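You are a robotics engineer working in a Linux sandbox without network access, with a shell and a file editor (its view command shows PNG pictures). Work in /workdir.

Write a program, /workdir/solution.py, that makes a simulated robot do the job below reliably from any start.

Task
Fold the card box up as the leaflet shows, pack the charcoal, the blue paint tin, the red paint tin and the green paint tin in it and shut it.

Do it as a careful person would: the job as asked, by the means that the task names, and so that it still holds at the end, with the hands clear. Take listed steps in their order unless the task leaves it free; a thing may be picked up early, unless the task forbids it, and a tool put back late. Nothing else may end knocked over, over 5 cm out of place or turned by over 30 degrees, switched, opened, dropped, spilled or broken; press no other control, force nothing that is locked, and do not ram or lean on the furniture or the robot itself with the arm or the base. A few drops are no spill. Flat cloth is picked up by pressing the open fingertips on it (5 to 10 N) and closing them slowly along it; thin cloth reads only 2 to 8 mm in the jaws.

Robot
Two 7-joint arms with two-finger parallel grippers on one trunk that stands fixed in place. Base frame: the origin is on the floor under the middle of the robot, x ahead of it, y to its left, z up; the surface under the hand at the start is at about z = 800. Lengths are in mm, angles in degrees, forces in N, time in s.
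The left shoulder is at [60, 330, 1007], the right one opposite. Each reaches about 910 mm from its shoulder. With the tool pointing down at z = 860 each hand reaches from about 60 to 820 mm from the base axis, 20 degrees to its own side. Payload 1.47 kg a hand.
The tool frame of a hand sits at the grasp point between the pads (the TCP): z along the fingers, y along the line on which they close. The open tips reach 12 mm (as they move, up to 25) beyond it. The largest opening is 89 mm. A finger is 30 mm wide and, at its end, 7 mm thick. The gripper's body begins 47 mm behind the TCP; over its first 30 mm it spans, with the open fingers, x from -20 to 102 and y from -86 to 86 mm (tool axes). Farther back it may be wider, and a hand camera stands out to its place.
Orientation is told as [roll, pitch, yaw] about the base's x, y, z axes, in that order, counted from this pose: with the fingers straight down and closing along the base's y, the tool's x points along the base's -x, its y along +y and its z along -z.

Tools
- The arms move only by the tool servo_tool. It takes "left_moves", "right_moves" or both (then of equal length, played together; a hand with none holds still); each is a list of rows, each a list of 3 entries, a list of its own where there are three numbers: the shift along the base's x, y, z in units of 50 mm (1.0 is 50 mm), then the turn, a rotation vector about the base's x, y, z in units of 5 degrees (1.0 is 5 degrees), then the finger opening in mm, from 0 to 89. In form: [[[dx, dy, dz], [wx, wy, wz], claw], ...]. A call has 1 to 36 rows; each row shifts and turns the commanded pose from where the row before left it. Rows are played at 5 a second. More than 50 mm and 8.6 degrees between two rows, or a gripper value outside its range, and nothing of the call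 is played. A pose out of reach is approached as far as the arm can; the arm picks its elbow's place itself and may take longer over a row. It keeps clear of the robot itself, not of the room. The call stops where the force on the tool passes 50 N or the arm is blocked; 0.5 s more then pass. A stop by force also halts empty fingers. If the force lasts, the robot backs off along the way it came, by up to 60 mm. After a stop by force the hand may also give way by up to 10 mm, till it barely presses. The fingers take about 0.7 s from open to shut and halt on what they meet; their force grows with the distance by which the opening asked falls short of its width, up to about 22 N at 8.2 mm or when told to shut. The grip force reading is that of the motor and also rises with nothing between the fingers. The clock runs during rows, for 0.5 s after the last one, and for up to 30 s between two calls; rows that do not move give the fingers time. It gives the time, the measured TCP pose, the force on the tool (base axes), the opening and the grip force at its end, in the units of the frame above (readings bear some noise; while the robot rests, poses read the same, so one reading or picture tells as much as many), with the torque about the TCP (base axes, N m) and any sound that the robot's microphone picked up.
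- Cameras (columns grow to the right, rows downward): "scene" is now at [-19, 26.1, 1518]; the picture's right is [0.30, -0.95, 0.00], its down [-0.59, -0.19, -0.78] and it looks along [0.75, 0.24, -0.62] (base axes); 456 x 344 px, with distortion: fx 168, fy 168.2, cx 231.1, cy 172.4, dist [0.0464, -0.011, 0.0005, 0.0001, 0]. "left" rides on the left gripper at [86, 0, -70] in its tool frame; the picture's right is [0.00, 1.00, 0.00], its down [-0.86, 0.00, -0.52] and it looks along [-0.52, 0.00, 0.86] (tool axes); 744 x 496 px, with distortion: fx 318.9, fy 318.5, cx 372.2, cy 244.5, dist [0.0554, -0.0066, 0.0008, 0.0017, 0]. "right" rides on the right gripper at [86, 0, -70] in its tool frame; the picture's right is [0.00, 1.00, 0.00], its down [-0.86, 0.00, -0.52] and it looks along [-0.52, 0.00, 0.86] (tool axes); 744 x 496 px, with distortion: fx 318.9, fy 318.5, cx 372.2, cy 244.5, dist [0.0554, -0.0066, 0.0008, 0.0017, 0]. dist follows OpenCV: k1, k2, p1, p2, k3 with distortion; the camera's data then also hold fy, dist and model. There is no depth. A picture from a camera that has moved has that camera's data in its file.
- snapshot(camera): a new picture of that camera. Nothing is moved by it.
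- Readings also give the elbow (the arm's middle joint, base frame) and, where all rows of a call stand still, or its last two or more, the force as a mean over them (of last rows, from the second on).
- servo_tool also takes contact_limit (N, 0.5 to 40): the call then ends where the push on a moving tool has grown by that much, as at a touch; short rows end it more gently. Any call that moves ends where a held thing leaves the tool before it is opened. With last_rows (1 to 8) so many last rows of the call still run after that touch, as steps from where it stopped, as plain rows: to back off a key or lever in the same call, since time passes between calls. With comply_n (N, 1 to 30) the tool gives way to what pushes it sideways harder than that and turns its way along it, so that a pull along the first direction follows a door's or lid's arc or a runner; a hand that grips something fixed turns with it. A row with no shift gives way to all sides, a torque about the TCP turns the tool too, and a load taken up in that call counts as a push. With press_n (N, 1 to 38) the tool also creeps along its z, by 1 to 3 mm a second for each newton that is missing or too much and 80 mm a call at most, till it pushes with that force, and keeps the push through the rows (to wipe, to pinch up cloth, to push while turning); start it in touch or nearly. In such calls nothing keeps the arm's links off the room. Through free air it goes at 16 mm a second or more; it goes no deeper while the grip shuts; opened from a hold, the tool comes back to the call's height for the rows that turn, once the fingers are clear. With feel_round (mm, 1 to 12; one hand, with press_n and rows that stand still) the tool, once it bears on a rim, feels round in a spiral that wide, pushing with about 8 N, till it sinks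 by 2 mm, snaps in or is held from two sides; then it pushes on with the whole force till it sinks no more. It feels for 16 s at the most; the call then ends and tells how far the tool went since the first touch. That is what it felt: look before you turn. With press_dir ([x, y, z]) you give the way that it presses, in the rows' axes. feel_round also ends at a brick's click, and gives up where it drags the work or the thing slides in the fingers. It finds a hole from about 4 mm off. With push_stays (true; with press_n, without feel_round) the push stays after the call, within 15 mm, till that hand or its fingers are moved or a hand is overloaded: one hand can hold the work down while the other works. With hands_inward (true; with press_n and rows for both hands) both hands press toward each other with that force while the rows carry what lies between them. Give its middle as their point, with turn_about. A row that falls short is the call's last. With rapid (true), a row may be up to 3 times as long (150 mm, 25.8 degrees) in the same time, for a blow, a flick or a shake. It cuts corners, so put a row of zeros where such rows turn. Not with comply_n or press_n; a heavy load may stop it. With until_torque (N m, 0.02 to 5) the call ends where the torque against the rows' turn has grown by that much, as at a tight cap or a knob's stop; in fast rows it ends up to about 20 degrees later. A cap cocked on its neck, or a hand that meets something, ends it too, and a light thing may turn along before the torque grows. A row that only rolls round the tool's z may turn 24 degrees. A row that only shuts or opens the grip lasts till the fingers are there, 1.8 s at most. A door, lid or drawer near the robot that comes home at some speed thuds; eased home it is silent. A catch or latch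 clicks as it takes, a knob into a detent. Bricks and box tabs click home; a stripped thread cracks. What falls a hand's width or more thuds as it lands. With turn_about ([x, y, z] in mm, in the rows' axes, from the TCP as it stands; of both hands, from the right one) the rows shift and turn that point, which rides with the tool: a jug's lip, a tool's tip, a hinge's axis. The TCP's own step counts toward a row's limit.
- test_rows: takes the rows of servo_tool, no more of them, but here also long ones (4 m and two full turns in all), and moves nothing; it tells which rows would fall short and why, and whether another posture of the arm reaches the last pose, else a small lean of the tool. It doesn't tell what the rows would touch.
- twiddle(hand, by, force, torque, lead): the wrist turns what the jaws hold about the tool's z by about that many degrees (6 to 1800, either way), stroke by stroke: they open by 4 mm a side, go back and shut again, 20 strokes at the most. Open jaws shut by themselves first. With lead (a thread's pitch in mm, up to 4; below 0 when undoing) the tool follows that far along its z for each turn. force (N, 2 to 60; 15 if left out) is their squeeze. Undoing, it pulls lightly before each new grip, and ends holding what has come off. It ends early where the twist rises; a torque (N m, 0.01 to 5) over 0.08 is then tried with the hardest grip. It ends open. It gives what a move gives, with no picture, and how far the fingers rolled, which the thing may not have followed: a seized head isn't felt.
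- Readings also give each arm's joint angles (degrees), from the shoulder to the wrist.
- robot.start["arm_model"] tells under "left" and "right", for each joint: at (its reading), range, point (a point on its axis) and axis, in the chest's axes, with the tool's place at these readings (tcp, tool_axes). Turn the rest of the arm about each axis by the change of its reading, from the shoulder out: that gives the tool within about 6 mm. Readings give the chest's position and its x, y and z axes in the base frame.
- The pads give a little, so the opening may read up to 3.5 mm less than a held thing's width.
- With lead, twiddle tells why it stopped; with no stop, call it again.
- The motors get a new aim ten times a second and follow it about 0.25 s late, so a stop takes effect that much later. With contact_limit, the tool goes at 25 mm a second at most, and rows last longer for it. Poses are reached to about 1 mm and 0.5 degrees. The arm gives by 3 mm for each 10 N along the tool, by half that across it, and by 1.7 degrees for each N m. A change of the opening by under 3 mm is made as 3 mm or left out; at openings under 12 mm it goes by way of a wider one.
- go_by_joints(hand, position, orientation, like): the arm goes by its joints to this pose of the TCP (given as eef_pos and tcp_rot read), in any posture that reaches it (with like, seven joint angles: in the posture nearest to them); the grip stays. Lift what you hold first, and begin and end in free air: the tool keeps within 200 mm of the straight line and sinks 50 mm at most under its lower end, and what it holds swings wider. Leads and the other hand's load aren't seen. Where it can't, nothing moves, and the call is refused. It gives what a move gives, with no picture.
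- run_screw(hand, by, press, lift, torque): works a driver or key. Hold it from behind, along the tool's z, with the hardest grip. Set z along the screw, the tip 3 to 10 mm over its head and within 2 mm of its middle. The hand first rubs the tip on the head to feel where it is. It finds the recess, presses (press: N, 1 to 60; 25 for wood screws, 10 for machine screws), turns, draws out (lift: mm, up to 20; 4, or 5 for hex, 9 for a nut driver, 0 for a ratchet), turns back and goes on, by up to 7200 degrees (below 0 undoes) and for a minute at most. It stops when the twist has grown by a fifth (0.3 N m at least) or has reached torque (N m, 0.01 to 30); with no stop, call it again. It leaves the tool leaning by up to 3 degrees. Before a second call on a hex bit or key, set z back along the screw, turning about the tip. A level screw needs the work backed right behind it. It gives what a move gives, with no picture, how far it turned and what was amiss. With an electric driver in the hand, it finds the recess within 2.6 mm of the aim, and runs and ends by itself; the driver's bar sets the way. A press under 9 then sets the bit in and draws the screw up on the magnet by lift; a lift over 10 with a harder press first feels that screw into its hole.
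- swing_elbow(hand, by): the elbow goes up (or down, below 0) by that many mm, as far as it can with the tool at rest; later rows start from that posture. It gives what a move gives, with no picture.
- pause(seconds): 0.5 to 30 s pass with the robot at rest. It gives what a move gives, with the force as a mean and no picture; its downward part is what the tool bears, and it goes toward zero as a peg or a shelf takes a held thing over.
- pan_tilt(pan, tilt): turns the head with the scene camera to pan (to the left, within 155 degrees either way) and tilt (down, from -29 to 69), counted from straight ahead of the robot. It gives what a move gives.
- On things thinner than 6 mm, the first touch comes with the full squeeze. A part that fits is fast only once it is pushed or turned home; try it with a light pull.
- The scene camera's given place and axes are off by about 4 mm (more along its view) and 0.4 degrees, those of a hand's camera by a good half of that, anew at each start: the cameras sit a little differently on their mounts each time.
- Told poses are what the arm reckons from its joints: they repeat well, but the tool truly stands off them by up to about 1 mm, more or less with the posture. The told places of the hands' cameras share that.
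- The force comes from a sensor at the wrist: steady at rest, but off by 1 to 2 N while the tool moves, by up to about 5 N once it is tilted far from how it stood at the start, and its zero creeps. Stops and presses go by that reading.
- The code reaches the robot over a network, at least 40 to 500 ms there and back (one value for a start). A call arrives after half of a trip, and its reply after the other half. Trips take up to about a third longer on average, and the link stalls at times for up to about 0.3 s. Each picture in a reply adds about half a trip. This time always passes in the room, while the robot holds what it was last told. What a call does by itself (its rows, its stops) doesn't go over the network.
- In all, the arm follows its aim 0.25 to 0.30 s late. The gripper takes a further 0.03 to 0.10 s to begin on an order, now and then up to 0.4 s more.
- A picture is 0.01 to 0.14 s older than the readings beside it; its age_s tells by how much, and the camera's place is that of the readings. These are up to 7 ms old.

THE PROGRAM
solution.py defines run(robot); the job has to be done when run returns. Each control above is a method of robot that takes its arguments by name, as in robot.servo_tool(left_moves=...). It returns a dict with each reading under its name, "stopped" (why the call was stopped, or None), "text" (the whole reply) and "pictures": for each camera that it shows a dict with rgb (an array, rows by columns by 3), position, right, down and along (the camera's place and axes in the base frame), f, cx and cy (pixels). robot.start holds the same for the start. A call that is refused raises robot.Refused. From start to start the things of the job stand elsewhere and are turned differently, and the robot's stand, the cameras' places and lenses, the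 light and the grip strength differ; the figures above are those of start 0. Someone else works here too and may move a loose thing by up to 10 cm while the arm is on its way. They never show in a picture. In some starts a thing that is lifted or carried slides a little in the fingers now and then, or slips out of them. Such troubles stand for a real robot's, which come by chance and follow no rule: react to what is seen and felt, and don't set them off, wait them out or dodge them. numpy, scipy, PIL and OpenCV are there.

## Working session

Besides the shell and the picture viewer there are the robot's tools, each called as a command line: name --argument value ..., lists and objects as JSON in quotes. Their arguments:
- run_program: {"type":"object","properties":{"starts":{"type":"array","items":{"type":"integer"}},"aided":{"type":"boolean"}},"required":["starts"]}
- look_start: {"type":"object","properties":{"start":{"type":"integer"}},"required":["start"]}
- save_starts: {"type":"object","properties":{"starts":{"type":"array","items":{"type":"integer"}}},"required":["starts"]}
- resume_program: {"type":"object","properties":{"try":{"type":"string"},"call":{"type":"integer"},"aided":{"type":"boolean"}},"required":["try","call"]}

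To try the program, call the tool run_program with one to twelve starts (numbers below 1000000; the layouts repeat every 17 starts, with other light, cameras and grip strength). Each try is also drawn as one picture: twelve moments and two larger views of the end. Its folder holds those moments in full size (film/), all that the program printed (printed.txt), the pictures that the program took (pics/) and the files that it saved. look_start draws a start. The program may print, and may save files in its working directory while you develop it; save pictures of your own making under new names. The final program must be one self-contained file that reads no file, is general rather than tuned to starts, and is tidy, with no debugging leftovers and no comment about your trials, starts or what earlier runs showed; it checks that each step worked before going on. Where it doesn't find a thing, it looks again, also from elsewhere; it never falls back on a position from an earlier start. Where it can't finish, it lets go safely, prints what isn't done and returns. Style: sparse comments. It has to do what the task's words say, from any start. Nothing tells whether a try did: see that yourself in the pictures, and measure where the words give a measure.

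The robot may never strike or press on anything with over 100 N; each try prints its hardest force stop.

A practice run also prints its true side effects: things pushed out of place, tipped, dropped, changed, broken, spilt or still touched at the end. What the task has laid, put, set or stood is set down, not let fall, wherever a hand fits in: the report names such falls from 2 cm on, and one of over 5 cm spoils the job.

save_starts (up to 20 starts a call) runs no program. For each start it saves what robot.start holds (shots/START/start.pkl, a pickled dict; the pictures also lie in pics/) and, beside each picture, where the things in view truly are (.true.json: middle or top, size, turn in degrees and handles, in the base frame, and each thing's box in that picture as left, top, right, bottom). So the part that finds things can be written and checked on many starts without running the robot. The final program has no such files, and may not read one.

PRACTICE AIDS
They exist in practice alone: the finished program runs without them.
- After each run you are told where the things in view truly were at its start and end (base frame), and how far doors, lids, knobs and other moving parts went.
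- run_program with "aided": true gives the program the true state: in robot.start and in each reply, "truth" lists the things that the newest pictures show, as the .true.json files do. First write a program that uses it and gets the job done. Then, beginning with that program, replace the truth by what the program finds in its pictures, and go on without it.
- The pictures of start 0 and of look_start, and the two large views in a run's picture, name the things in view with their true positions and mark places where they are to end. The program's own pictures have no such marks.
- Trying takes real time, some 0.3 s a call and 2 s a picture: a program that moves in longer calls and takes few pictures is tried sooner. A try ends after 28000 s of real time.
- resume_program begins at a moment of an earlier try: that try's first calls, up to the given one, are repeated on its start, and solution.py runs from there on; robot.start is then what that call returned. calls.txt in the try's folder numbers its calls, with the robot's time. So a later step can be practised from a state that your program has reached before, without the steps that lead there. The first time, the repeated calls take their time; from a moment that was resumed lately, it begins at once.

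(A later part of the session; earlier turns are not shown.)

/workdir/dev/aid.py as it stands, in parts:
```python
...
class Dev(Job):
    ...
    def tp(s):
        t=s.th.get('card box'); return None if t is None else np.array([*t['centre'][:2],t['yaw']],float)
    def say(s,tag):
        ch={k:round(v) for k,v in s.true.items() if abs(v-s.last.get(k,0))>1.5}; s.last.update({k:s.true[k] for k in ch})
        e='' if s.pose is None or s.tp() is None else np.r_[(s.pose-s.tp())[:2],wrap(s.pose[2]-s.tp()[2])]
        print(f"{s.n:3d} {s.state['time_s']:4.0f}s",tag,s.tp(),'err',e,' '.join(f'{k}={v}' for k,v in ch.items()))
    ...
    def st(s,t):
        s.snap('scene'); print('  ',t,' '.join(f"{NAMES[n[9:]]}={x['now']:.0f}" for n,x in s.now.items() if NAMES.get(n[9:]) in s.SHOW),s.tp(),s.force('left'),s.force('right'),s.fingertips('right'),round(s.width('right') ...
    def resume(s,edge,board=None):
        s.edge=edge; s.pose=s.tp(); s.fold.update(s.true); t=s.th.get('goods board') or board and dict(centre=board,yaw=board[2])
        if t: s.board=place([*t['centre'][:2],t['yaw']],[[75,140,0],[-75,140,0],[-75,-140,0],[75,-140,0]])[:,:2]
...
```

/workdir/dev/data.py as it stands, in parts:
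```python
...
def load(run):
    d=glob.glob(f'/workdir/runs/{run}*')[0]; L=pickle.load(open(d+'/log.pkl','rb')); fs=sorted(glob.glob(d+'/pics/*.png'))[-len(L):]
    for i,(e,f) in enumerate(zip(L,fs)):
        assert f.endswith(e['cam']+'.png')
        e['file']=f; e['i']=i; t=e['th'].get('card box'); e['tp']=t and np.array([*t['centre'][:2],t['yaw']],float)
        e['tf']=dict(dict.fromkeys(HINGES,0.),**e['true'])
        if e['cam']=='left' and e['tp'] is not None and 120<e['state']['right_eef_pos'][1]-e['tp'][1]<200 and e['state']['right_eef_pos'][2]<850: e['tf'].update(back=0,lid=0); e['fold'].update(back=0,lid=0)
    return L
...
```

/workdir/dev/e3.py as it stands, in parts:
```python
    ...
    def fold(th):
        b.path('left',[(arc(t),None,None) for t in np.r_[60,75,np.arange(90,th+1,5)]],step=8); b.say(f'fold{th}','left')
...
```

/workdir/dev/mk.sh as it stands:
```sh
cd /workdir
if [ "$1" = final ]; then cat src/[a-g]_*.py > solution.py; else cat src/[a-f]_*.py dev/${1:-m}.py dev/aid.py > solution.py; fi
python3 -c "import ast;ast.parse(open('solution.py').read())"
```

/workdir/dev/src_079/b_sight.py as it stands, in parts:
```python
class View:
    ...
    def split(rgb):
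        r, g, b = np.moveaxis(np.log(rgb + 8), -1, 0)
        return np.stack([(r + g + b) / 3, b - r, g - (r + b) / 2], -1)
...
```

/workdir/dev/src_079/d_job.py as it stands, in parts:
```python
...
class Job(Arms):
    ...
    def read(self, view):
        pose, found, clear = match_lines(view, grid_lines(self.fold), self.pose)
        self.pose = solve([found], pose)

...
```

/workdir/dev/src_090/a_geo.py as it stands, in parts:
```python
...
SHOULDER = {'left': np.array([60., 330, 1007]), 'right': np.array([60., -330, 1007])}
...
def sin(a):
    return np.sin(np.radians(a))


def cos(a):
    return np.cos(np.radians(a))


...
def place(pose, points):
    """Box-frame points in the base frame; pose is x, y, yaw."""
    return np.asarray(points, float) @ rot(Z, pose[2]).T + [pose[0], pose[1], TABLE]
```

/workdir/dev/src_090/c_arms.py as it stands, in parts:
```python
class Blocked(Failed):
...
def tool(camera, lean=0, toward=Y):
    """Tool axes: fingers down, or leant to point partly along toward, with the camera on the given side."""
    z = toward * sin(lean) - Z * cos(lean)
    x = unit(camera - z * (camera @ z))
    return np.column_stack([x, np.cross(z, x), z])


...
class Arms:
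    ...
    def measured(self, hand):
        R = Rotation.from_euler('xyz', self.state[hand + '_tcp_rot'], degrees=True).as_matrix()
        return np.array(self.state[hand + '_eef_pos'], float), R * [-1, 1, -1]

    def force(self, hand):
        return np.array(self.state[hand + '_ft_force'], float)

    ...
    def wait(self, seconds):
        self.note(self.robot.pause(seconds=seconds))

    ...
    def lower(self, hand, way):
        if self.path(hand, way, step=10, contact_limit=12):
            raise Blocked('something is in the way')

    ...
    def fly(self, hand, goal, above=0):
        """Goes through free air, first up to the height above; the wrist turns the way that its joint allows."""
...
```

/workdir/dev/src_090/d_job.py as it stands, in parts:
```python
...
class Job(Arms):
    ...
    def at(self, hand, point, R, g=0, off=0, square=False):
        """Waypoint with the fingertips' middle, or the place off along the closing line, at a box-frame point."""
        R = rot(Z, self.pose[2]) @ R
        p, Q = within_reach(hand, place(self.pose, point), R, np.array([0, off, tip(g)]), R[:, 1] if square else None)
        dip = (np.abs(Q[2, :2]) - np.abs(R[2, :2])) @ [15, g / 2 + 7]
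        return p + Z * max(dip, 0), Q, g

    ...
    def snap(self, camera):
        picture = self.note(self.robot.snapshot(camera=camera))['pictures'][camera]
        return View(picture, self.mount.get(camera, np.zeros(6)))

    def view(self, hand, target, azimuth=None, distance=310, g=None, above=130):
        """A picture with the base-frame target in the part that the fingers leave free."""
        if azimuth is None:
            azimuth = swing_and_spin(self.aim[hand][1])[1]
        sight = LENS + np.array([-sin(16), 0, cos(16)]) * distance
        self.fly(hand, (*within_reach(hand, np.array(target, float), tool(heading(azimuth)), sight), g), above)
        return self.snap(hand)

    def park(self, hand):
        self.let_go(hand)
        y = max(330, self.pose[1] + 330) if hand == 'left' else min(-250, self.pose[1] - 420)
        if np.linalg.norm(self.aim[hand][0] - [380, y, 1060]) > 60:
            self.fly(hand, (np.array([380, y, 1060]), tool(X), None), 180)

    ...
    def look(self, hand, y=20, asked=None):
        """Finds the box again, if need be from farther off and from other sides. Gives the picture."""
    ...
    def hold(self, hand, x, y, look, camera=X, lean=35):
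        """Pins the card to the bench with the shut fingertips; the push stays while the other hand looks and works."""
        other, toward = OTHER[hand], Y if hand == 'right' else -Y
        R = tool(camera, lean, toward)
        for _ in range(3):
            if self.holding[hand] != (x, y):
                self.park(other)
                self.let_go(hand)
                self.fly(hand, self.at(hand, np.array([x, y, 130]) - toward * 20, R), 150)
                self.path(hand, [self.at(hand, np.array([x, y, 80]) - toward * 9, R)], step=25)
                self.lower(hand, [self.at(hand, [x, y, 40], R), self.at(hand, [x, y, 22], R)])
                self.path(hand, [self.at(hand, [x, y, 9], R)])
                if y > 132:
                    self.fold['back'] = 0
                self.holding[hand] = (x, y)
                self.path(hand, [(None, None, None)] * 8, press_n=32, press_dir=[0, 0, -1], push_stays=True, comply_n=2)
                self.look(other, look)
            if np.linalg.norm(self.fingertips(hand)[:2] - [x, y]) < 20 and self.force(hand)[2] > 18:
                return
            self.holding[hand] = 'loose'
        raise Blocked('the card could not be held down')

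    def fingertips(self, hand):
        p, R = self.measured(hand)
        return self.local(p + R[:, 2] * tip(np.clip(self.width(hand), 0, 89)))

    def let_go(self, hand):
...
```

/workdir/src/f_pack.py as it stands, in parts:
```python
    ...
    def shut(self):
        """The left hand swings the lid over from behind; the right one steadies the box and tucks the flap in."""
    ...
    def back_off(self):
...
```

View /workdir/runs/091_start115/film.png

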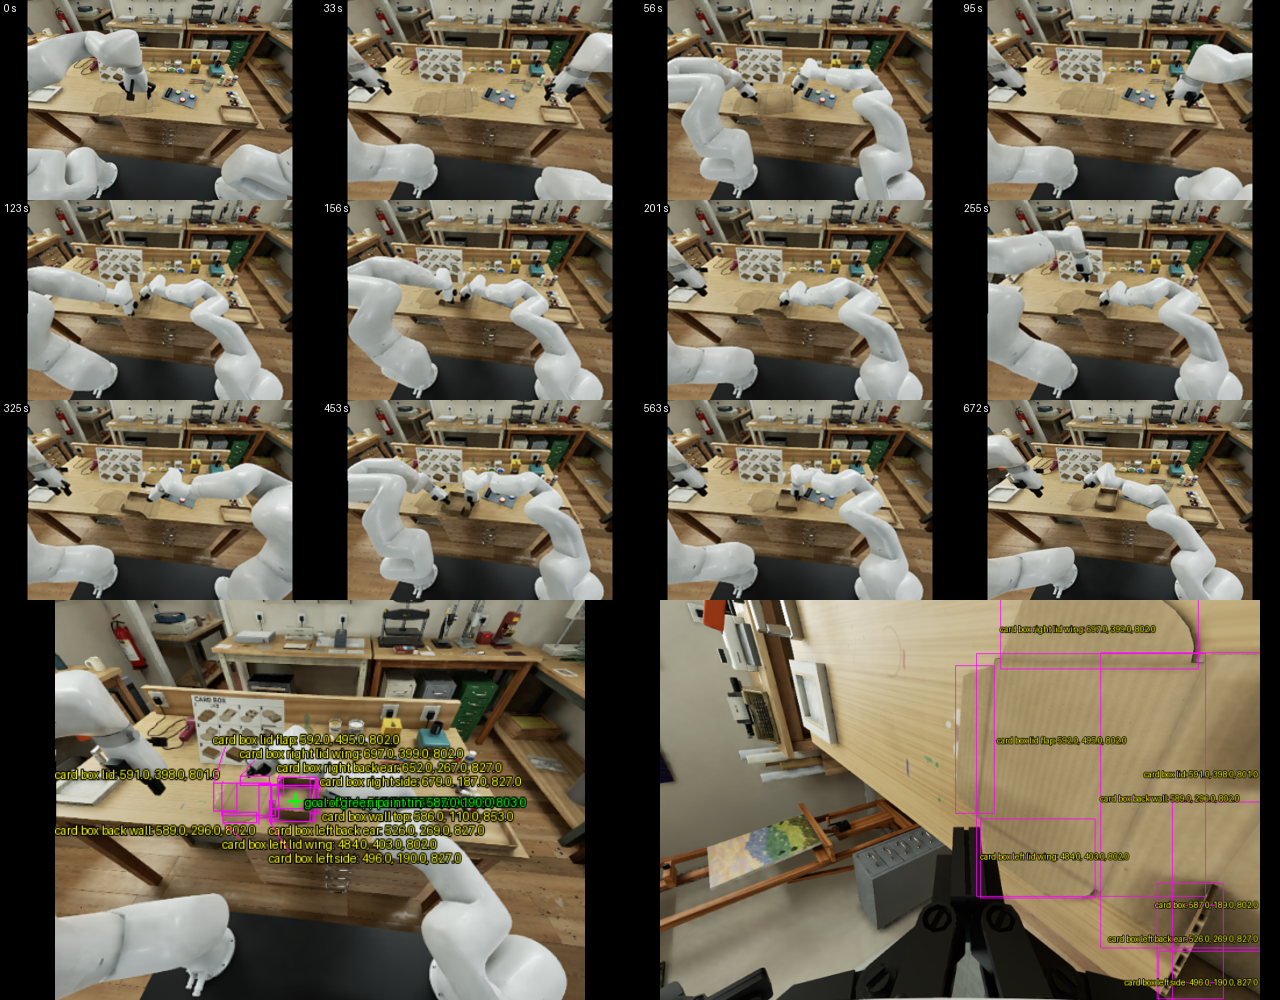

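```bash
cd /workdir; sed -n '217,257p' runs/091_start115/calls.txt | awk '{printf "%s:%s:%s  ",$1,$2,substr($4,1,4)}'; echo; sed -n '250,298p' runs/091_start102/calls.txt | awk '{printf "%s:%s:%s  ",$1,$2,substr($4,1,4)}'; echo; cat dev/t1.py; sed -n 1,60p dev/kin.py
```

```text
217:568.7:snap  218:570.9:serv  219:572.9:serv  220:574.5:serv  221:577.8:serv  222:578.8:serv  223:581.9:serv  224:583.9:serv  225:588.7:serv  226:592.1:serv  227:592.5:snap  228:596.5:serv  229:601.0:serv  230:603.3:serv  231:606.6:serv  232:607.8:serv  233:610.8:serv  234:612.8:serv  235:616.9:serv  236:620.4:serv  237:620.7:snap  238:624.8:serv  239:628.5:serv  240:629.7:serv  241:630.8:serv  242:632.6:serv  243:636.1:serv  244:637.3:serv  245:640.3:serv  246:642.5:serv  247:646.5:serv  248:650.0:serv  249:650.3:snap  250:654.5:serv  251:659.0:serv  252:660.9:serv  253:662.5:serv  254:665.8:serv  255:667.1:serv  256:670.1:serv  257:672.3:serv  
250:603.8:serv  251:604.0:snap  252:605.9:serv  253:607.3:serv  254:609.5:serv  255:612.1:serv  256:616.0:serv  257:617.7:serv  258:619.6:serv  259:620.7:serv  260:620.9:snap  261:622.7:serv  262:624.5:serv  263:626.0:serv  264:629.2:serv  265:630.1:serv  266:632.9:serv  267:634.8:serv  268:638.7:serv  269:641.7:serv  270:641.9:snap  271:645.5:serv  272:650.0:serv  273:652.0:serv  274:655.1:serv  275:656.1:serv  276:658.9:serv  277:660.8:serv  278:665.6:serv  279:668.7:serv  280:668.8:snap  281:671.6:serv  282:676.1:serv  283:677.5:serv  284:680.5:serv  285:682.5:serv  286:685.3:serv  287:687.2:serv  288:692.1:serv  289:694.4:serv  290:694.6:snap  291:698.1:serv  292:702.2:serv  293:703.3:serv  294:704.6:serv  295:708.5:serv  296:709.5:serv  297:712.3:serv  298:714.4:serv  
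TRACE='take_end roll_front'.split()
def main(s):
    s.mount={k:np.array(v) for k,v in {'left': [0.38, -1.28, -4.71, 0.01, 0.06, 0.0], 'right': [2.08, 0.51, 1.26, 0.08, -0.23, 0.14]}.items()}
    s.snap('scene'); s.resume(320,(610,0,59)); s.pose=np.array([442,353,-1.2]); s.SHOW=('front','top','inner'); s.holding['left']=(0,55)
    s.fold.update(front=38, top=25, inner=15); s.look('right',-30); s.say('x')
    old=s.path
    def path(hand,way,*a,**k):
        if len(way)==6 and way[0][2]==44 and k.get('step')==8:
            for i in range(0,len(way),2): old(hand,way[i:i+2],*a,**k); s.st(f'{i}')
        else:
            r=old(hand,way,*a,**k)
            if s.fingertips('right')[2]<62: s.st('')
            return r
    s.path=path
    s.roll_front()
class Arm:
    def __init__(s,model,chest):
        s.at=np.array(model['at'],float); s.range=np.array(model['range'],float)
        s.point=np.array(model['point'],float)+chest; s.axis=np.array(model['axis'],float)
        s.axis/=np.linalg.norm(s.axis,axis=1)[:,None]
        s.tcp=np.array(model['tcp'],float)+chest; s.tool=np.array(model['tool_axes'],float).T
        u,_,v=np.linalg.svd(s.tool); s.tool=u@v
        s.K=np.array([np.cross(np.eye(3),a) for a in s.axis]); s.K2=s.K@s.K
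    def fk(s,q):
        a=np.radians(np.asarray(q)-s.at)
        Rs=np.eye(3)+np.sin(a)[:,None,None]*s.K+(1-np.cos(a))[:,None,None]*s.K2
        R=np.eye(3); t=np.zeros(3); pts=[]; axs=[]
        for i in range(7):
            pts.append(R@s.point[i]+t); axs.append(R@s.axis[i])
            t=t+R@(s.point[i]-Rs[i]@s.point[i]); R=R@Rs[i]
        return R@s.tcp+t,R@s.tool,np.array(pts),np.array(axs)
    def ik(s,p,R,q,iters=40,up=True):
        q=np.array(q,float); lo,hi=s.range.T
        for it in range(iters):
            p0,Rc,pts,axs=s.fk(q)
            e=np.r_[(p-p0)/300,Rot.from_matrix(R@Rc.T).as_rotvec()]
            J=np.vstack([np.cross(axs,p0-pts).T/300,axs.T])
            Ji=J.T@np.linalg.inv(J@J.T+1e-3*np.eye(6))
            dq=Ji@e
            if up and it<iters-6:
                gz=np.cross(axs,pts[3]-pts)[:,2]/300; gz[3:]=0
                gl=-np.sign(q-(lo+hi)/2)*np.clip(1-np.minimum(q-lo,hi-q)/30,0,1)
                dq+=(np.eye(7)-Ji@J)@(0.15*gz+0.3*gl)
            elif np.linalg.norm(e)<1e-3: break
            dq*=min(1,0.3/max(1e-9,np.abs(dq).max()))
            q=np.clip(q+np.degrees(dq),lo,hi)
        p0,Rc,pts,axs=s.fk(q)
        return q,np.linalg.norm(p-p0)+300*Rot.from_matrix(R@Rc.T).magnitude(),pts
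```

```bash
cd /workdir; cat > dev/t1.py <<'E'
TRACE='crack'.split()
def main(s):
    s.snap('scene'); s.resume(420,(654,-81,161)); s.SHOW=('ear-+','ear++','back','lid','flap','side-'); s.say('x')
    old=s.path
    def path(hand,way,*a,**k):
        try: r=old(hand,way,*a,**k)
        finally:
            p,R=s.measured(hand)
            if s.fingertips('right')[2]<62 and hand=='right': s.st(f"{k.get('press_n')} lean {np.degrees(np.arccos(-R[2,2])):.0f} tq {s.state['right_torque']} aim {s.aim[hand][0]-p} j {np.array(s.state['right_joint angles'])}")
        return r
    s.path=path
    try: s.hold('right', 0, 168, 200, X, 40)
    except Blocked as e: print(e); print(s.state['text'])
    for az,d in ((0,300),(-60,300)):
        s.view('left',place(s.pose,[-90,150,20]),az,d)
E
sh dev/mk.sh t1
```

```text
(no output)
```

resume_program --try "091_start115" --call 217 --aided true

```text
start 115: the program ran to its end; ended at 591 s after 14 calls; force stops 0; side effects: paint parcel lid is still touched; picture: runs/092_start115/film.png
truly, at the start (base frame, mm): card box middle [584.0, 289.0, 801.0], turned 13.0 degrees; charcoal middle [689.0, 17.0, 819.0], turned 164.0 degrees; card box inside top [584.0, 291.0, 803.0], turned 13.0 degrees; blue paint tin middle [656.0, -183.0, 819.0], turned 151.0 degrees; red paint tin middle [610.0, -102.0, 819.0], turned 166.0 degrees; green paint tin middle [697.0, -66.0, 819.0], turned -179.0 degrees; card box left front ear middle [496.0, 157.0, 801.0], turned to -0.0 degrees (shut 90.0, open 0.0); card box left side middle [470.0, 262.0, 801.0], turned to 0.0 degrees (shut 90.0, open 0.0); tube tray middle [510.0, -500.0, 815.0], turned 90.0 degrees; paint tube middle [606.0, -543.0, 812.0], turned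 84.0 degrees; paint tube middle [654.0, -543.0, 812.0], turned 95.0 degrees; card box left back ear middle [446.0, 365.0, 801.0], turned to 0.0 degrees (shut 90.0, open 0.0); card box front wall middle [609.0, 185.0, 801.0], turned to -0.0 degrees (shut 90.0, open 0.0); card box wall top middle [616.0, 156.0, 801.0], turned to -0.0 degrees (shut 90.0, open 0.0); paint tube middle [702.0, -543.0, 812.0], turned 84.0 degrees; card box inner wall middle [623.0, 129.0, 801.0], turned to -0.0 degrees (shut 90.0, open 0.0)
truly, at the end (base frame, mm): card box middle [578.0, 179.0, 802.0], turned 0.0 degrees; charcoal middle [689.0, 17.0, 819.0], turned 164.0 degrees; card box inside top [578.0, 181.0, 803.0], turned 0.0 degrees; green paint tin middle [697.0, -66.0, 819.0], turned -179.0 degrees; card box back wall middle [579.0, 287.0, 801.0], turned to -0.0 degrees (shut 90.0, open 0.0); card box lid middle [579.0, 389.0, 801.0], turned to 0.0 degrees (shut 90.0, open 0.0); card box left back ear middle [516.0, 260.0, 827.0], turned to 86.6 degrees (shut 90.0, open 0.0); card box right back ear middle [642.0, 258.0, 827.0], turned to 87.9 degrees (shut 90.0, open 0.0); card box left lid wing middle [472.0, 392.0, 802.0], turned to 0.1 degrees (shut 90.0, open 0.0); card box right lid wing middle [686.0, 391.0, 802.0], turned to 0.2 degrees (shut 90.0, open 0.0); card box lid flap middle [579.0, 486.0, 802.0], turned to 0.0 degrees (shut 90.0, open 0.0); card box left side middle [487.0, 180.0, 827.0], turned to 90.2 degrees (shut 90.0, open 0.0); card box wall top middle [578.0, 101.0, 853.0], turned to 83.9 degrees (shut 90.0, open 0.0); card box front wall middle [578.0, 98.0, 827.0], turned to 89.5 degrees (shut 90.0, open 0.0); box leaflet middle [893.0, 492.0,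 933.0], turned -89.0 degrees; goods board middle [656.0, -77.0, 804.0], turned 161.0 degrees
truly, parts that move: card box left front ear turns from 90 (shut) to 0 (open) degrees: -0 at the start, -63.5 to 147.4 on the way, 89.6 at the end; card box left side turns from 90 (shut) to 0 (open) degrees: 0 at the start, 0 to 156.2 on the way, 90.2 at the end; card box left back ear turns from 90 (shut) to 0 (open) degrees: 0 at the start, -63.5 to 146.3 on the way, 86.6 at the end; card box front wall turns from 90 (shut) to 0 (open) degrees: -0 at the start, -0.1 to 90.5 on the way, 89.5 at the end; card box wall top turns from 90 (shut) to 0 (open) degrees: -0 at the start, -0 to 84.7 on the way, 83.9 at the end; card box inner wall turns from 90 (shut) to 0 (open) degrees: -0 at the start, -0.5 to 109.2 on the way, 95.3 at the end; card box left lid wing turns from 90 (shut) to 0 (open) degrees: 0 at the start, 0 to 0.1 on the way, 0.1 at the end; card box back wall turns from 90 (shut) to 0 (open) degrees: -0 at the start, -0 to 0.8 on the way, -0 at the end
   STOPPED: stopped in row 8 (right hand): the arm was blocked (hand on something outside); the commanded pose
```

```bash
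cd /workdir; cat runs/092_start115/trace.txt | cut -c1-330; ls runs/092_start115/pics | tail -4
```

```text
  1  569s x [575. 177.   0.] err [0. 0. 0.] top=84 inner=95 side-=90 front=90 ear--=90 ear-+=87 ear+-=90 side+=89 ear++=88
   None lean 42 tq [0.05, 0.15, 0.15] aim [-0.2 -0.4 -0. ] j [41.5 73.5 16.1 37.8 21.6 40.3 28.3] back=-0 lid=-0 ear-+=87 ear++=88 flap=0 side-=90 [575. 177.   0.] [-0.4 -0.2  0.2] [ 1.5  0.2 -0.7] [  0.1 168.4  22.7] 0.0
   None lean 42 tq [0.05, 0.16, 0.16] aim [-0.1 -0.8  0.1] j [41.7 75.2 16.2 36.6 21.6 39.8 27.9] back=-0 lid=-0 ear-+=87 ear++=88 flap=0 side-=90 [575. 177.   0.] [-0.3  0.   0.3] [ 1.6 -0.1 -0.4] [  0.  168.8   9.6] 0.0
   STOPPED: stopped in row 8 (right hand): the arm was blocked (hand on something outside); the commanded pose i
   32 lean 45 tq [0.07, 0.17, 0.16] aim [0. 0. 0.] j [41.  75.7 18.1 37.5 22.7 37.2 25.2] back=-0 lid=0 ear-+=87 ear++=88 flap=0 side-=90 [578. 180.   0.] [-0.4 -0.1  0.3] [ 0.6 -0.2  1.1] [  3.8 171.3   7. ] 0.0
stopped in row 8 (right hand): the arm was blocked (hand on something outside); the commanded pose is now the measured one
taken
274_left.json
274_left.png
276_left.json
276_left.png
```

```bash
cd /workdir; cat > dev/t1.py <<'E'
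TRACE='crack'.split()
def main(s):
    s.snap('scene'); s.resume(420,(654,-81,161)); s.SHOW=('ear-+',); s.say('x'); hand='right'
    R=tool(X,40,Y)
    for y,n,rows in ((168,27,8),(168,30,8),(168,32,14),(200,24,8),(200,27,8),(200,30,8),(130,32,8)):
        s.snap('scene'); s.pose=s.tp()
        s.fly(hand,s.at(hand,[0,y,70],R)); s.path(hand,[s.at(hand,[0,y,22],R),s.at(hand,[0,y,9],R)],step=10); t=s.state['time_s']
        try: s.path(hand, [(None, None, None)] * rows, press_n=n, press_dir=[0, 0, -1], push_stays=True, comply_n=2)
        except Blocked as e: pass
        tx=s.state['text']; p,Q=s.measured(hand)
        s.st(f"y {y} n {n} dist {np.linalg.norm((place(s.pose,[0,y,0])-SHOULDER[hand])[:2]):.0f} t {s.state['time_s']-t:.1f} lean {np.degrees(np.arccos(-Q[2,2])):.0f}")
        if y==168 and n!=30: print([l for l in tx.split('\n') if not l.startswith(('left','right','chest','head'))])
        s.wait(5); print('     later',s.force(hand))
        s.holding[hand]='loose'; s.let_go(hand)
E
sh dev/mk.sh t1
```

```text
(no output)
```

resume_program --try "091_start115" --call 217 --aided true

```text
start 115: the program ran to its end; ended at 686 s after 53 calls; force stops 0; side effects: none; picture: runs/093_start115/film.png
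truly, at the start (base frame, mm): card box middle [584.0, 289.0, 801.0], turned 13.0 degrees; charcoal middle [689.0, 17.0, 819.0], turned 164.0 degrees; card box inside top [584.0, 291.0, 803.0], turned 13.0 degrees; blue paint tin middle [656.0, -183.0, 819.0], turned 151.0 degrees; red paint tin middle [610.0, -102.0, 819.0], turned 166.0 degrees; green paint tin middle [697.0, -66.0, 819.0], turned -179.0 degrees; card box left front ear middle [496.0, 157.0, 801.0], turned to -0.0 degrees (shut 90.0, open 0.0); card box left side middle [470.0, 262.0, 801.0], turned to 0.0 degrees (shut 90.0, open 0.0); tube tray middle [510.0, -500.0, 815.0], turned 90.0 degrees; paint tube middle [606.0, -543.0, 812.0], turned 84.0 degrees; paint tube middle [654.0, -543.0, 812.0], turned 95.0 degrees; card box left back ear middle [446.0, 365.0, 801.0], turned to 0.0 degrees (shut 90.0, open 0.0); card box front wall middle [609.0, 185.0, 801.0], turned to -0.0 degrees (shut 90.0, open 0.0); card box wall top middle [616.0, 156.0, 801.0], turned to -0.0 degrees (shut 90.0, open 0.0); paint tube middle [702.0, -543.0, 812.0], turned 84.0 degrees; card box inner wall middle [623.0, 129.0, 801.0], turned to -0.0 degrees (shut 90.0, open 0.0)
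truly, at the end (base frame, mm): card box middle [575.0, 174.0, 801.0], turned 1.0 degrees; charcoal middle [689.0, 17.0, 819.0], turned 164.0 degrees; card box inside top [575.0, 176.0, 803.0], turned 1.0 degrees; red paint tin middle [610.0, -102.0, 819.0], turned 166.0 degrees; card box left back ear middle [511.0, 253.0, 827.0], turned to 86.5 degrees (shut 90.0, open 0.0); card box back wall middle [573.0, 281.0, 801.0], turned to 0.0 degrees (shut 90.0, open 0.0); card box right back ear middle [637.0, 254.0, 827.0], turned to 87.9 degrees (shut 90.0, open 0.0); card box lid middle [572.0, 383.0, 801.0], turned to 0.0 degrees (shut 90.0, open 0.0); card box left side middle [483.0, 173.0, 827.0], turned to 90.2 degrees (shut 90.0, open 0.0); card box right side middle [666.0, 175.0, 827.0], turned to 89.2 degrees (shut 90.0, open 0.0); card box left lid wing middle [465.0, 385.0, 802.0], turned to 0.1 degrees (shut 90.0, open 0.0); card box right lid wing middle [679.0, 388.0, 802.0], turned to 0.2 degrees (shut 90.0, open 0.0); card box wall top middle [575.0, 96.0, 853.0], turned to 83.9 degrees (shut 90.0, open 0.0); card box front wall middle [575.0, 92.0, 827.0], turned to 89.5 degrees (shut 90.0, open 0.0); card box lid flap middle [571.0, 481.0, 802.0], turned to 0.0 degrees (shut 90.0, open 0.0); box leaflet middle [893.0, 492.0, 933.0], turned -89.0 degrees
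truly, parts that move: card box left front ear turns from 90 (shut) to 0 (open) degrees: -0 at the start, -0 to -0 on the way, -0 at the end; card box left side turns from 90 (shut) to 0 (open) degrees: 0 at the start, 0 to 90.2 on the way, 90.2 at the end; card box left back ear turns from 90 (shut) to 0 (open) degrees: 0 at the start, 0 to 86.6 on the way, 86.5 at the end; card box front wall turns from 90 (shut) to 0 (open) degrees: -0 at the start, -0 to 89.5 on the way, 89.5 at the end; card box wall top turns from 90 (shut) to 0 (open) degrees: -0 at the start, -0 to 83.9 on the way, 83.9 at the end; card box inner wall turns from 90 (shut) to 0 (open) degrees: -0 at the start, -0 to 95.3 on the way, 95.3 at the end; card box right side turns from 90 (shut) to 0 (open) degrees: 89.2 at the start, 89.2 to 89.2 on the way, 89.2 at the end; card box right back ear turns from 90 (shut) to 0 (open) degrees: 87.9 at the start, 87.9 to 87.9 on the way, 87.9 at the end
   STOPPED: stopped in row 14 (right hand): the arm was blocked (hand on something outside); the commanded pos   STOPPED: stopped in row 8 (right hand): the arm was blocked (hand on something outside); the commanded pose
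```

```bash
cd /workdir; cat runs/093_start115/trace.txt | cut -c1-500
```

```text
  1  569s x [575. 177.   0.] err [0. 0. 0.] top=84 inner=95 side-=90 front=90 ear-+=87 side+=89 ear++=88
   y 168 n 27 dist 849 t 2.5 lean 44 ear-+=87 [577. 179.   0.] [-0.4 -0.2  0.3] [-0.5  0.1 24. ] [  2.6 169.3   6.8] 0.0
['time_s: 578.9']
     later [-1.7 -1.  25.3]
   y 168 n 30 dist 847 t 2.5 lean 44 ear-+=87 [576. 178.   0.] [-0.3 -0.2  0.1] [-2.3 -2.1 27. ] [  3.7 170.2   6.6] 0.0
     later [-3.9 -4.  29.2]
   STOPPED: stopped in row 14 (right hand): the arm was blocked (hand on something outside); the commanded pose 
   y 168 n 32 dist 844 t 4.3 lean 44 ear-+=87 [575. 176.   0.] [-0.4 -0.1  0.3] [ 1.6 -1.2  1.5] [  3.4 171.    7. ] 0.0
['time_s: 612.1', 'stops so far: 1', 'stopped in row 14 (right hand): the arm was blocked (hand on something outside); the commanded pose is now the measured one']
     later [2.1 0.1 2. ]
   y 200 n 24 dist 874 t 2.4 lean 51 ear-+=87 [577. 178.   0.] [-0.4  0.   0.1] [ 1.8  1.9 20.7] [  3.9 201.9   8.8] 0.0
     later [-0.3 -0.5 22.9]
   y 200 n 27 dist 870 t 2.5 lean 51 ear-+=86 [576. 177.   0.] [-0.4  0.   0.3] [-1.2 -0.4 24.6] [  3.2 202.4   8.5] 0.0
     later [-2.4 -1.2 25.7]
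   STOPPED: stopped in row 8 (right hand): the arm was blocked (hand on something outside); the commanded pose i
   y 200 n 30 dist 870 t 3.0 lean 50 ear-+=86 [576. 176.   1.] [-0.2 -0.1  0. ] [ 1.1 -0.3  0.2] [  4.  202.2   8.8] 0.0
     later [1.6 0.6 0.9]
   y 130 n 32 dist 818 t 2.5 lean 42 ear-+=86 [578. 178.   0.] [-0.4 -0.1  0.1] [-1.4 -1.8 28.9] [  2.8 132.3   6.3] 0.0
     later [-2.  -2.2 29.9]
```

```bash
cd /workdir; python3 - <<'E'
s=open('src/d_job.py').read()
old=s[s.index("        for _ in range(3):\n            if self.holding[hand] != (x, y):"):s.index("    def fingertips")]
new='''        for ease in (0, 3, 6):
            if self.holding[hand] != (x, y):
                self.park(other)
                self.let_go(hand)
                self.fly(hand, self.at(hand, np.array([x, y, 130]) - toward * 20, R), 150)
                self.path(hand, [self.at(hand, np.array([x, y, 80]) - toward * 9, R)], step=25)
                self.lower(hand, [self.at(hand, [x, y, 40], R), self.at(hand, [x, y, 22], R)])
                self.path(hand, [self.at(hand, [x, y, 9], R)])
                if y > 132:
                    self.fold['back'] = 0
                self.holding[hand] = (x, y)
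                reach = np.linalg.norm((place(self.pose, [x, y, 0]) - SHOULDER[hand])[:2])
                try:
                    self.path(hand, [(None, None, None)] * 8, press_n=np.interp(reach, [770, 900], [32, 23]) - ease,
                              press_dir=[0, 0, -1], push_stays=True, comply_n=2)
                except Blocked:
                    continue
                self.look(other, look)
            if np.linalg.norm(self.fingertips(hand)[:2] - [x, y]) < 20 and self.force(hand)[2] > 14:
                return
            self.holding[hand] = 'loose'
        raise Blocked('the card could not be held down')

'''
s=s.replace(old,new).replace('''"""Pins the card to the bench with the shut fingertips; the push stays while the other hand looks and works."""''','''"""Pins the card with the shut fingertips, less hard at full stretch; the push stays while the other hand works."""''')
open('src/d_job.py','w').write(s)
E
sed -n '385,498p' runs/091_start109/calls.txt | awk '{printf "%s:%d:%s  ",$1,$2,substr($4,1,4)}'; ls runs/091_start109/pics | tail -24 | grep png; ls runs/091_start109/film
```

```text
385:1010:serv  386:1014:serv  387:1017:serv  388:1020:serv  389:1021:serv  390:1023:serv  391:1025:serv  392:1026:snap  393:1029:serv  394:1029:snap  395:1031:serv  396:1035:serv  397:1037:serv  398:1038:serv  399:1040:serv  400:1043:serv  401:1046:serv  402:1049:serv  403:1051:serv  404:1052:serv  405:1054:serv  406:1055:snap  407:1058:serv  408:1058:snap  409:1060:serv  410:1064:serv  411:1066:serv  412:1068:serv  413:1070:serv  414:1072:serv  415:1075:serv  416:1078:serv  417:1080:serv  418:1082:serv  419:1084:serv  420:1084:snap  421:1088:serv  422:1088:snap  423:1090:serv  424:1093:serv  425:1096:serv  426:1097:serv  427:1099:serv  428:1101:serv  429:1105:serv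  430:1108:serv  431:1109:serv  432:1111:serv  433:1113:serv  434:1113:snap  435:1118:serv  436:1121:serv  437:1125:serv  438:1128:serv  439:1132:serv  440:1135:serv  441:1140:paus  442:1143:serv  443:1148:serv  444:1150:serv  445:1153:serv  446:1156:serv  447:1160:serv  448:1162:serv  449:1164:serv  450:1166:serv  451:1170:serv  452:1174:serv  453:1174:snap  454:1178:serv  455:1182:serv  456:1184:serv  457:1188:serv  458:1192:serv  459:1196:serv  460:1199:serv  461:1204:paus  462:1208:serv  463:1213:serv  464:1215:serv  465:1218:serv  466:1221:serv  467:1224:serv  468:1226:serv  469:1228:serv  470:1230:serv  471:1234:serv  472:1237:serv  473:1238:snap  474:1241:serv  475:1244:serv  476:1247:serv  477:1251:serv  478:1254:serv  479:1258:serv  480:1261:serv  481:1266:paus  482:1270:serv  483:1274:serv  484:1277:serv  485:1279:serv  486:1282:serv  487:1287:serv  488:1288:serv  489:1289:serv  490:1290:serv  491:1306:paus  492:1308:serv  493:1309:serv  494:1311:serv  495:1315:serv  496:1321:paus  497:1325:serv  498:1326:snap  432_right.png
434_right.png
446_right.png
448_right.png
461_right.png
463_right.png
475_right.png
477_right.png
490_right.png
510_left.png
531_left.png
557_left.png
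00_0s.png
01_44s.png
02_99s.png
03_139s.png
04_199s.png
05_286s.png
06_459s.png
07_639s.png
08_796s.png
09_933s.png
10_1153s.png
11_1327s.png
```

View /workdir/runs/091_start109/film.png

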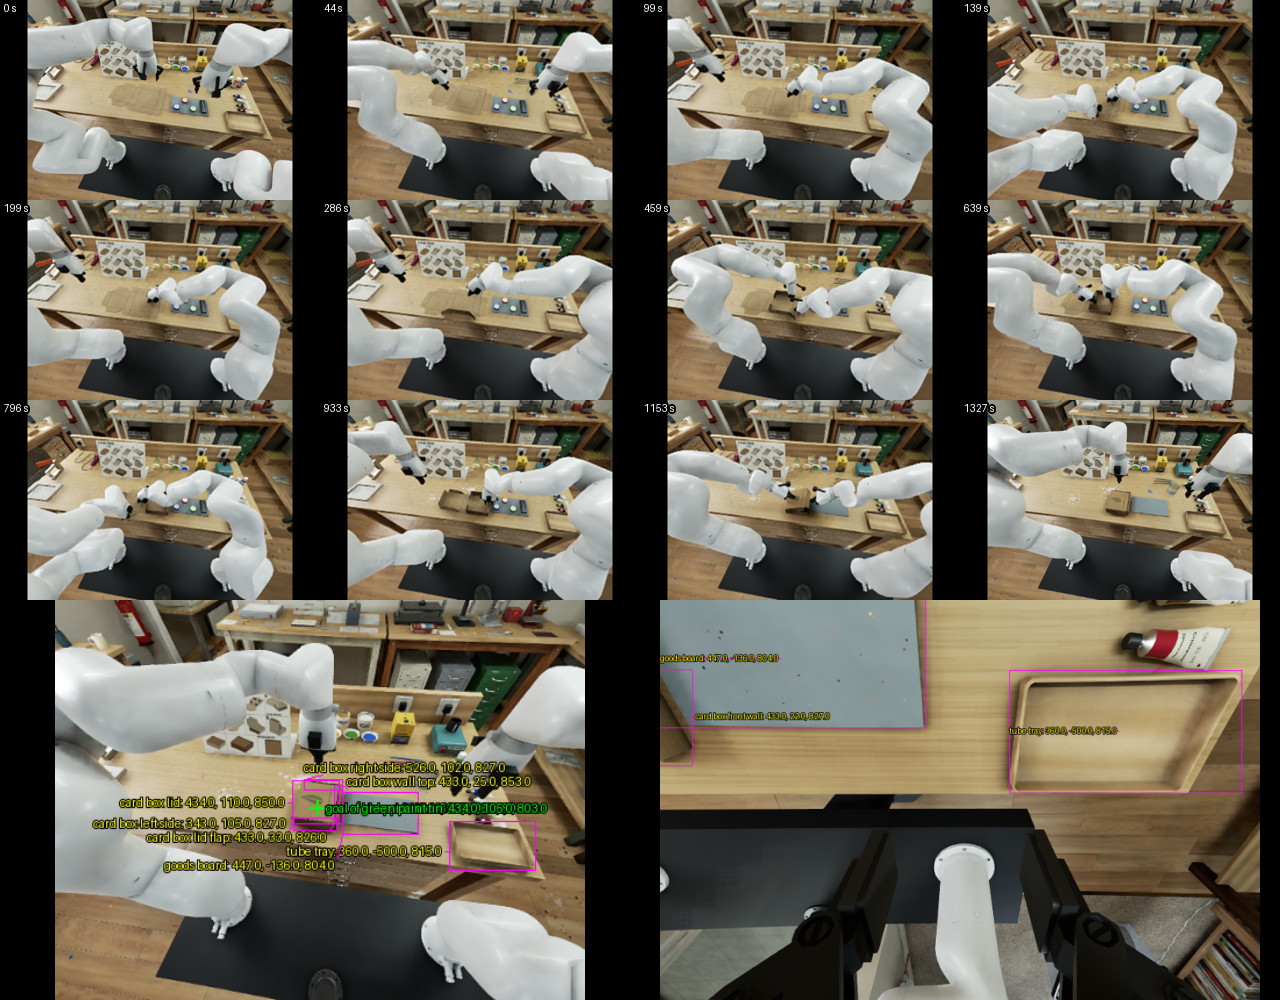

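```bash
cd /workdir; python3 - <<'E'
import cv2,numpy as np
ims=[cv2.imread(f'runs/091_start109/pics/{n}.png')[0:330,150:620] for n in ('490_right','510_left','531_left','557_left')]
cv2.imwrite('dev/s.png',np.vstack([np.hstack(ims[:2]),np.hstack(ims[2:])]))
E
```

```text
(no output)
```

View /workdir/dev/s.png

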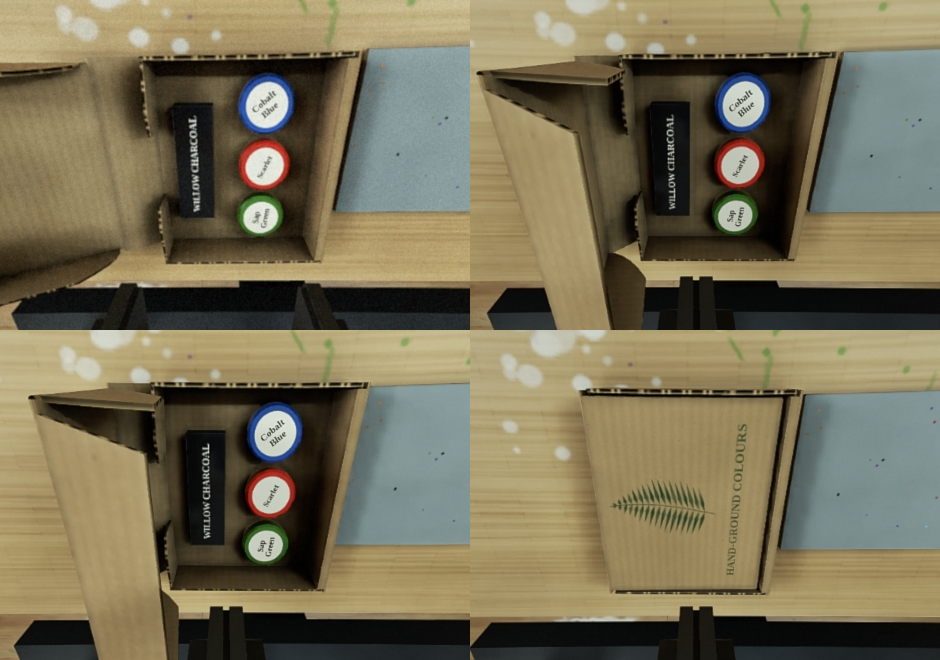

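```bash
cd /workdir; cat > dev/t1.py <<'E'
TRACE='shut'.split()
def main(s):
    s.snap('scene'); s.resume(270,(446,-134,0)); s.SHOW=('back','lid','flap','wing-','wing+'); s.say('x')
    old=s.path
    def path(hand,way,*a,**k):
        r=old(hand,way,*a,**k)
        if s.fold['lid']>45 and len(way)<13: s.st(f"{hand[0]} {len(way)} {r} L{s.fingertips('left')}")
        return r
    s.path=path
    try: s.shut()
    except Blocked as e: print(e)
    s.st('end'); s.snap('right'); s.snap('left')
E
sh dev/mk.sh t1
```

```text
(no output)
```

resume_program --try "091_start109" --call 434 --aided true

```text
start 109: the program ran to its end; ended at 1210 s after 41 calls; force stops 0; side effects: none; picture: runs/094_start109/film.png
truly, at the start (base frame, mm): card box middle [478.0, 206.0, 801.0], turned -5.0 degrees; charcoal middle [446.0, -234.0, 819.0], turned 3.0 degrees; card box inside top [478.0, 208.0, 803.0], turned -5.0 degrees; blue paint tin middle [411.0, -34.0, 819.0], turned -10.0 degrees; red paint tin middle [481.0, -96.0, 819.0], turned 5.0 degrees; green paint tin middle [411.0, -158.0, 819.0], turned 20.0 degrees; card box front wall middle [468.0, 99.0, 801.0], turned to -0.0 degrees (shut 90.0, open 0.0); card box left side middle [361.0, 217.0, 801.0], turned to 0.0 degrees (shut 90.0, open 0.0); card box wall top middle [465.0, 71.0, 801.0], turned to -0.0 degrees (shut 90.0, open 0.0); card box left front ear middle [351.0, 110.0, 801.0], turned to -0.0 degrees (shut 90.0, open 0.0); card box inner wall middle [463.0, 42.0, 801.0], turned to -0.0 degrees (shut 90.0, open 0.0); goods board middle [446.0, -134.0, 804.0], turned 0.0 degrees; card box back wall middle [487.0, 313.0, 801.0], turned to -0.0 degrees (shut 90.0,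 open 0.0); card box right side middle [594.0, 196.0, 801.0], turned to 0.0 degrees (shut 90.0, open 0.0); card box right front ear middle [584.0, 89.0, 801.0], turned to -0.0 degrees (shut 90.0, open 0.0); card box left back ear middle [371.0, 323.0, 801.0], turned to 0.0 degrees (shut 90.0, open 0.0)
truly, at the end (base frame, mm): card box middle [427.0, 112.0, 801.0], turned 1.0 degrees; card box inside top [427.0, 114.0, 803.0], turned 1.0 degrees; card box lid middle [427.0, 119.0, 850.0], turned to 94.4 degrees (shut 90.0, open 0.0); card box wall top middle [429.0, 34.0, 853.0], turned to 85.8 degrees (shut 90.0, open 0.0); card box right lid wing middle [513.0, 118.0, 830.0], turned to 94.8 degrees (shut 90.0, open 0.0); card box inner wall middle [429.0, 38.0, 828.0], turned to 93.3 degrees (shut 90.0, open 0.0); card box lid flap middle [428.0, 42.0, 826.0], turned to 85.3 degrees (shut 90.0, open 0.0); card box front wall middle [429.0, 30.0, 827.0], turned to 89.5 degrees (shut 90.0, open 0.0); card box right side middle [519.0, 114.0, 827.0], turned to 90.0 degrees (shut 90.0, open 0.0); card box back wall middle [426.0, 195.0, 827.0], turned to 87.7 degrees (shut 90.0, open 0.0); card box left lid wing middle [340.0, 116.0, 830.0], turned to 89.9 degrees (shut 90.0, open 0.0); card box right front ear middle [491.0, 35.0, 827.0], turned to 89.6 degrees (shut 90.0, open 0.0); card box right back ear middle [489.0, 192.0, 827.0], turned to 89.5 degrees (shut 90.0, open 0.0); card box left side middle [336.0, 111.0, 827.0], turned to 90.2 degrees (shut 90.0, open 0.0); tube tray middle [360.0, -500.0, 815.0], turned 90.0 degrees; goods board middle [446.0, -134.0, 804.0], turned 0.0 degrees
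truly, parts that move: card box front wall turns from 90 (shut) to 0 (open) degrees: -0 at the start, -0.1 to 90.6 on the way, 89.5 at the end; card box left side turns from 90 (shut) to 0 (open) degrees: 0 at the start, 0 to 157 on the way, 90.2 at the end; card box wall top turns from 90 (shut) to 0 (open) degrees: -0 at the start, -0 to 88.8 on the way, 85.8 at the end; card box left front ear turns from 90 (shut) to 0 (open) degrees: -0 at the start, -66 to 149.9 on the way, 89.6 at the end; card box inner wall turns from 90 (shut) to 0 (open) degrees: -0 at the start, -0 to 108.9 on the way, 93.3 at the end; card box back wall turns from 90 (shut) to 0 (open) degrees: -0 at the start, -0 to 90.5 on the way, 87.7 at the end; card box right side turns from 90 (shut) to 0 (open) degrees: 0 at the start, 0 to 148.2 on the way, 90 at the end; card box right front ear turns from 90 (shut) to 0 (open) degrees: -0 at the start, -33.6 to 150.6 on the way, 89.6 at the end
 38 1207s shut  [427. 112.   1.] err [-0.2  0.3 -0.1] flap=85 ear++=90 lid=94 ear-+=90 ear+-=90 ear--=90 wing+
```

```bash
cd /workdir; cat runs/094_start109/trace.txt | cut -c1-260; ls runs/094_start109/pics | tail -6
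```

```text
  1 1114s x [426. 110.   1.] err [0. 0. 0.] flap=72 top=86 wing-=90 ear++=87 side+=90 inner=93 ear-+=87 front=90 side-=90
   l 2 False L[ 0.1 72.  99.4] lid=18 back=90 wing+=95 wing-=90 [426. 111.   1.] [0.  3.1 0.5] [ 0.5 -1.5  1. ] [  0.3 -93.1  26.8] 60.5
   l 12 False L[ 0.7 28.9 85. ] lid=67 flap=72 back=90 [426. 110.   1.] [0.6 1.8 2.4] [ 0.6 -2.   0.7] [  0.6 -93.3  27. ] 60.5
   r 5 False L[ 0.5 29.4 84.8] flap=102 lid=68 back=90 [426. 110.   1.] [-0.5  2.2  2.3] [ 1.1 -1.   0.6] [  1.1 -77.4  67.8] 0.0
   l 7 False L[ 1.4 25.7 77.8] flap=107 lid=76 back=90 [427. 109.   1.] [-4.4  7.  12.3] [ 0.5 -3.9  0.4] [  0.5 -79.   65.9] 0.0
   r 1 False L[ 0.5 23.  73.3] lid=82 flap=96 back=90 [427. 109.   1.] [0.2 0.4 2.9] [0.7 1.1 0.6] [  0.6 -89.4  67. ] 0.0
   r 3 False L[ 0.5 23.2 73.1] flap=95 lid=83 back=90 [427. 111.   1.] [0.  0.9 1.9] [ 0.4 -1.9  1.2] [  1.2 -92.1  26.3] 59.9
   l 3 False L[  0.7 -52.2  65.9] flap=88 lid=92 wing+=95 wing-=90 [427. 112.   1.] [0.  0.5 1.5] [0.6 0.7 0.4] [  0.8 -91.5  25.9] 59.9
   l 1 False L[  0.7 -52.2  61.1] flap=86 lid=94 wing+=95 wing-=90 [427. 112.   1.] [0.1 0.8 0.9] [0.5 0.4 0.5] [  0.8 -91.5  25.9] 59.9
   l 1 False L[  0.6 -53.5  61. ] flap=86 lid=94 wing+=95 wing-=90 [427. 112.   1.] [-3.2  1.9  9.1] [0.5 0.5 0.6] [  0.7 -91.5  25.9] 59.9
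   l 1 False L[  0.5 -54.5  60.7] flap=88 lid=92 wing+=95 wing-=90 [427. 112.   1.] [-6.4  1.9 17.6] [0.6 0.5 0.4] [  0.3 -91.5  26.2] 59.9
   l 1 False L[  0.4 -52.7  72.5] flap=85 lid=94 wing+=95 wing-=90 [427. 112.   1.] [-0.2  0.4  0. ] [0.6 0.4 0.5] [  0.6 -91.5  26. ] 59.9
   l 1 False L[ -0.  -53.1 162.3] flap=85 lid=94 wing-=90 [427. 112.   1.] [-0.1  0.5  0.2] [0.7 0.6 0.8] [  0.5 -91.5  26. ] 59.9
   r 2 False L[  0.3 -53.3 162. ] lid=94 flap=85 wing-=90 wing+=95 [427. 112.   1.] [0.1 0.3 0.5] [0.6 0.8 0.6] [   0.5 -169.5  139.2] 59.9
 38 1207s shut  [427. 112.   1.] err [-0.2  0.3 -0.1] flap=85 ear++=90 lid=94 ear-+=90 ear+-=90 ear--=90 wing+=95 back=88
   end lid=94 wing+=95 flap=85 back=88 wing-=90 [427. 112.   1.] [-0.3  0.5  0.4] [0.9 1.  0. ] [ -52.7 -420.8  240.1] 59.9
530_scene.json
530_scene.png
531_right.json
531_right.png
532_left.json
532_left.png
```

```bash
cd /workdir
python3 - <<'E'
import json,numpy as np,glob
np.set_printoptions(precision=1,suppress=True)
for n in ('461_right','475_right','490_right','510_left','531_left','557_left'):
    c=json.load(open(f'runs/091_start109/pics/{n}.json'))
    a,d=np.array(c['along']),np.array(c['down']); t=np.radians(np.degrees(np.arctan2(.52,.86))-16)
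    print(n,np.array(c['position'])+320*(a*np.cos(t)-d*np.sin(t))-[8,20,820], list(c)[:0])
E
```

```text
461_right [425.8 111.    0.4] []
475_right [426.1 110.6   0.3] []
490_right [426.5 110.9   0.4] []
510_left [428.6 109.8  -0.2] []
531_left [431.6 104.8  -0.1] []
557_left [436.9  79.4   0. ] []
```

```bash
cd /workdir; cat > dev/t1.py <<'E'
TRACE=[]
class Stop(Exception): pass
def main(s):
    s.snap('scene'); s.resume(270,(446,-134,0)); s.SHOW=('back','lid','flap','wing-','wing+'); s.say('x')
    old=s.path
    def path(hand,way,*a,**k):
        r=old(hand,way,*a,**k)
        if s.fold['lid']>45 and s.on and (len(way)==7 and hand=='left' or len(way) in (1,3) and hand=='right'):
            s.st(f"{hand[0]} {len(way)} {r} L{s.fingertips('left')}")
            if len(way)==3: s.snap('right'); raise Stop
        return r
    s.path=path
    for off in ((2.6,-.2,0),(0,2.5,0),(0,-2.5,0),(0,0,0)):
        s.snap('scene'); s.pose=s.tp()+off; print(off); s.on=True; s.fold['lid']=0; s.true.get('lid')
        p=s.park
        try: s.shut()
        except (Stop,Blocked) as e: print(e)
        s.on=False; s.back_off(); s.park('right'); s.wait(5)
E
sh dev/mk.sh t1
```

```text
(no output)
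```

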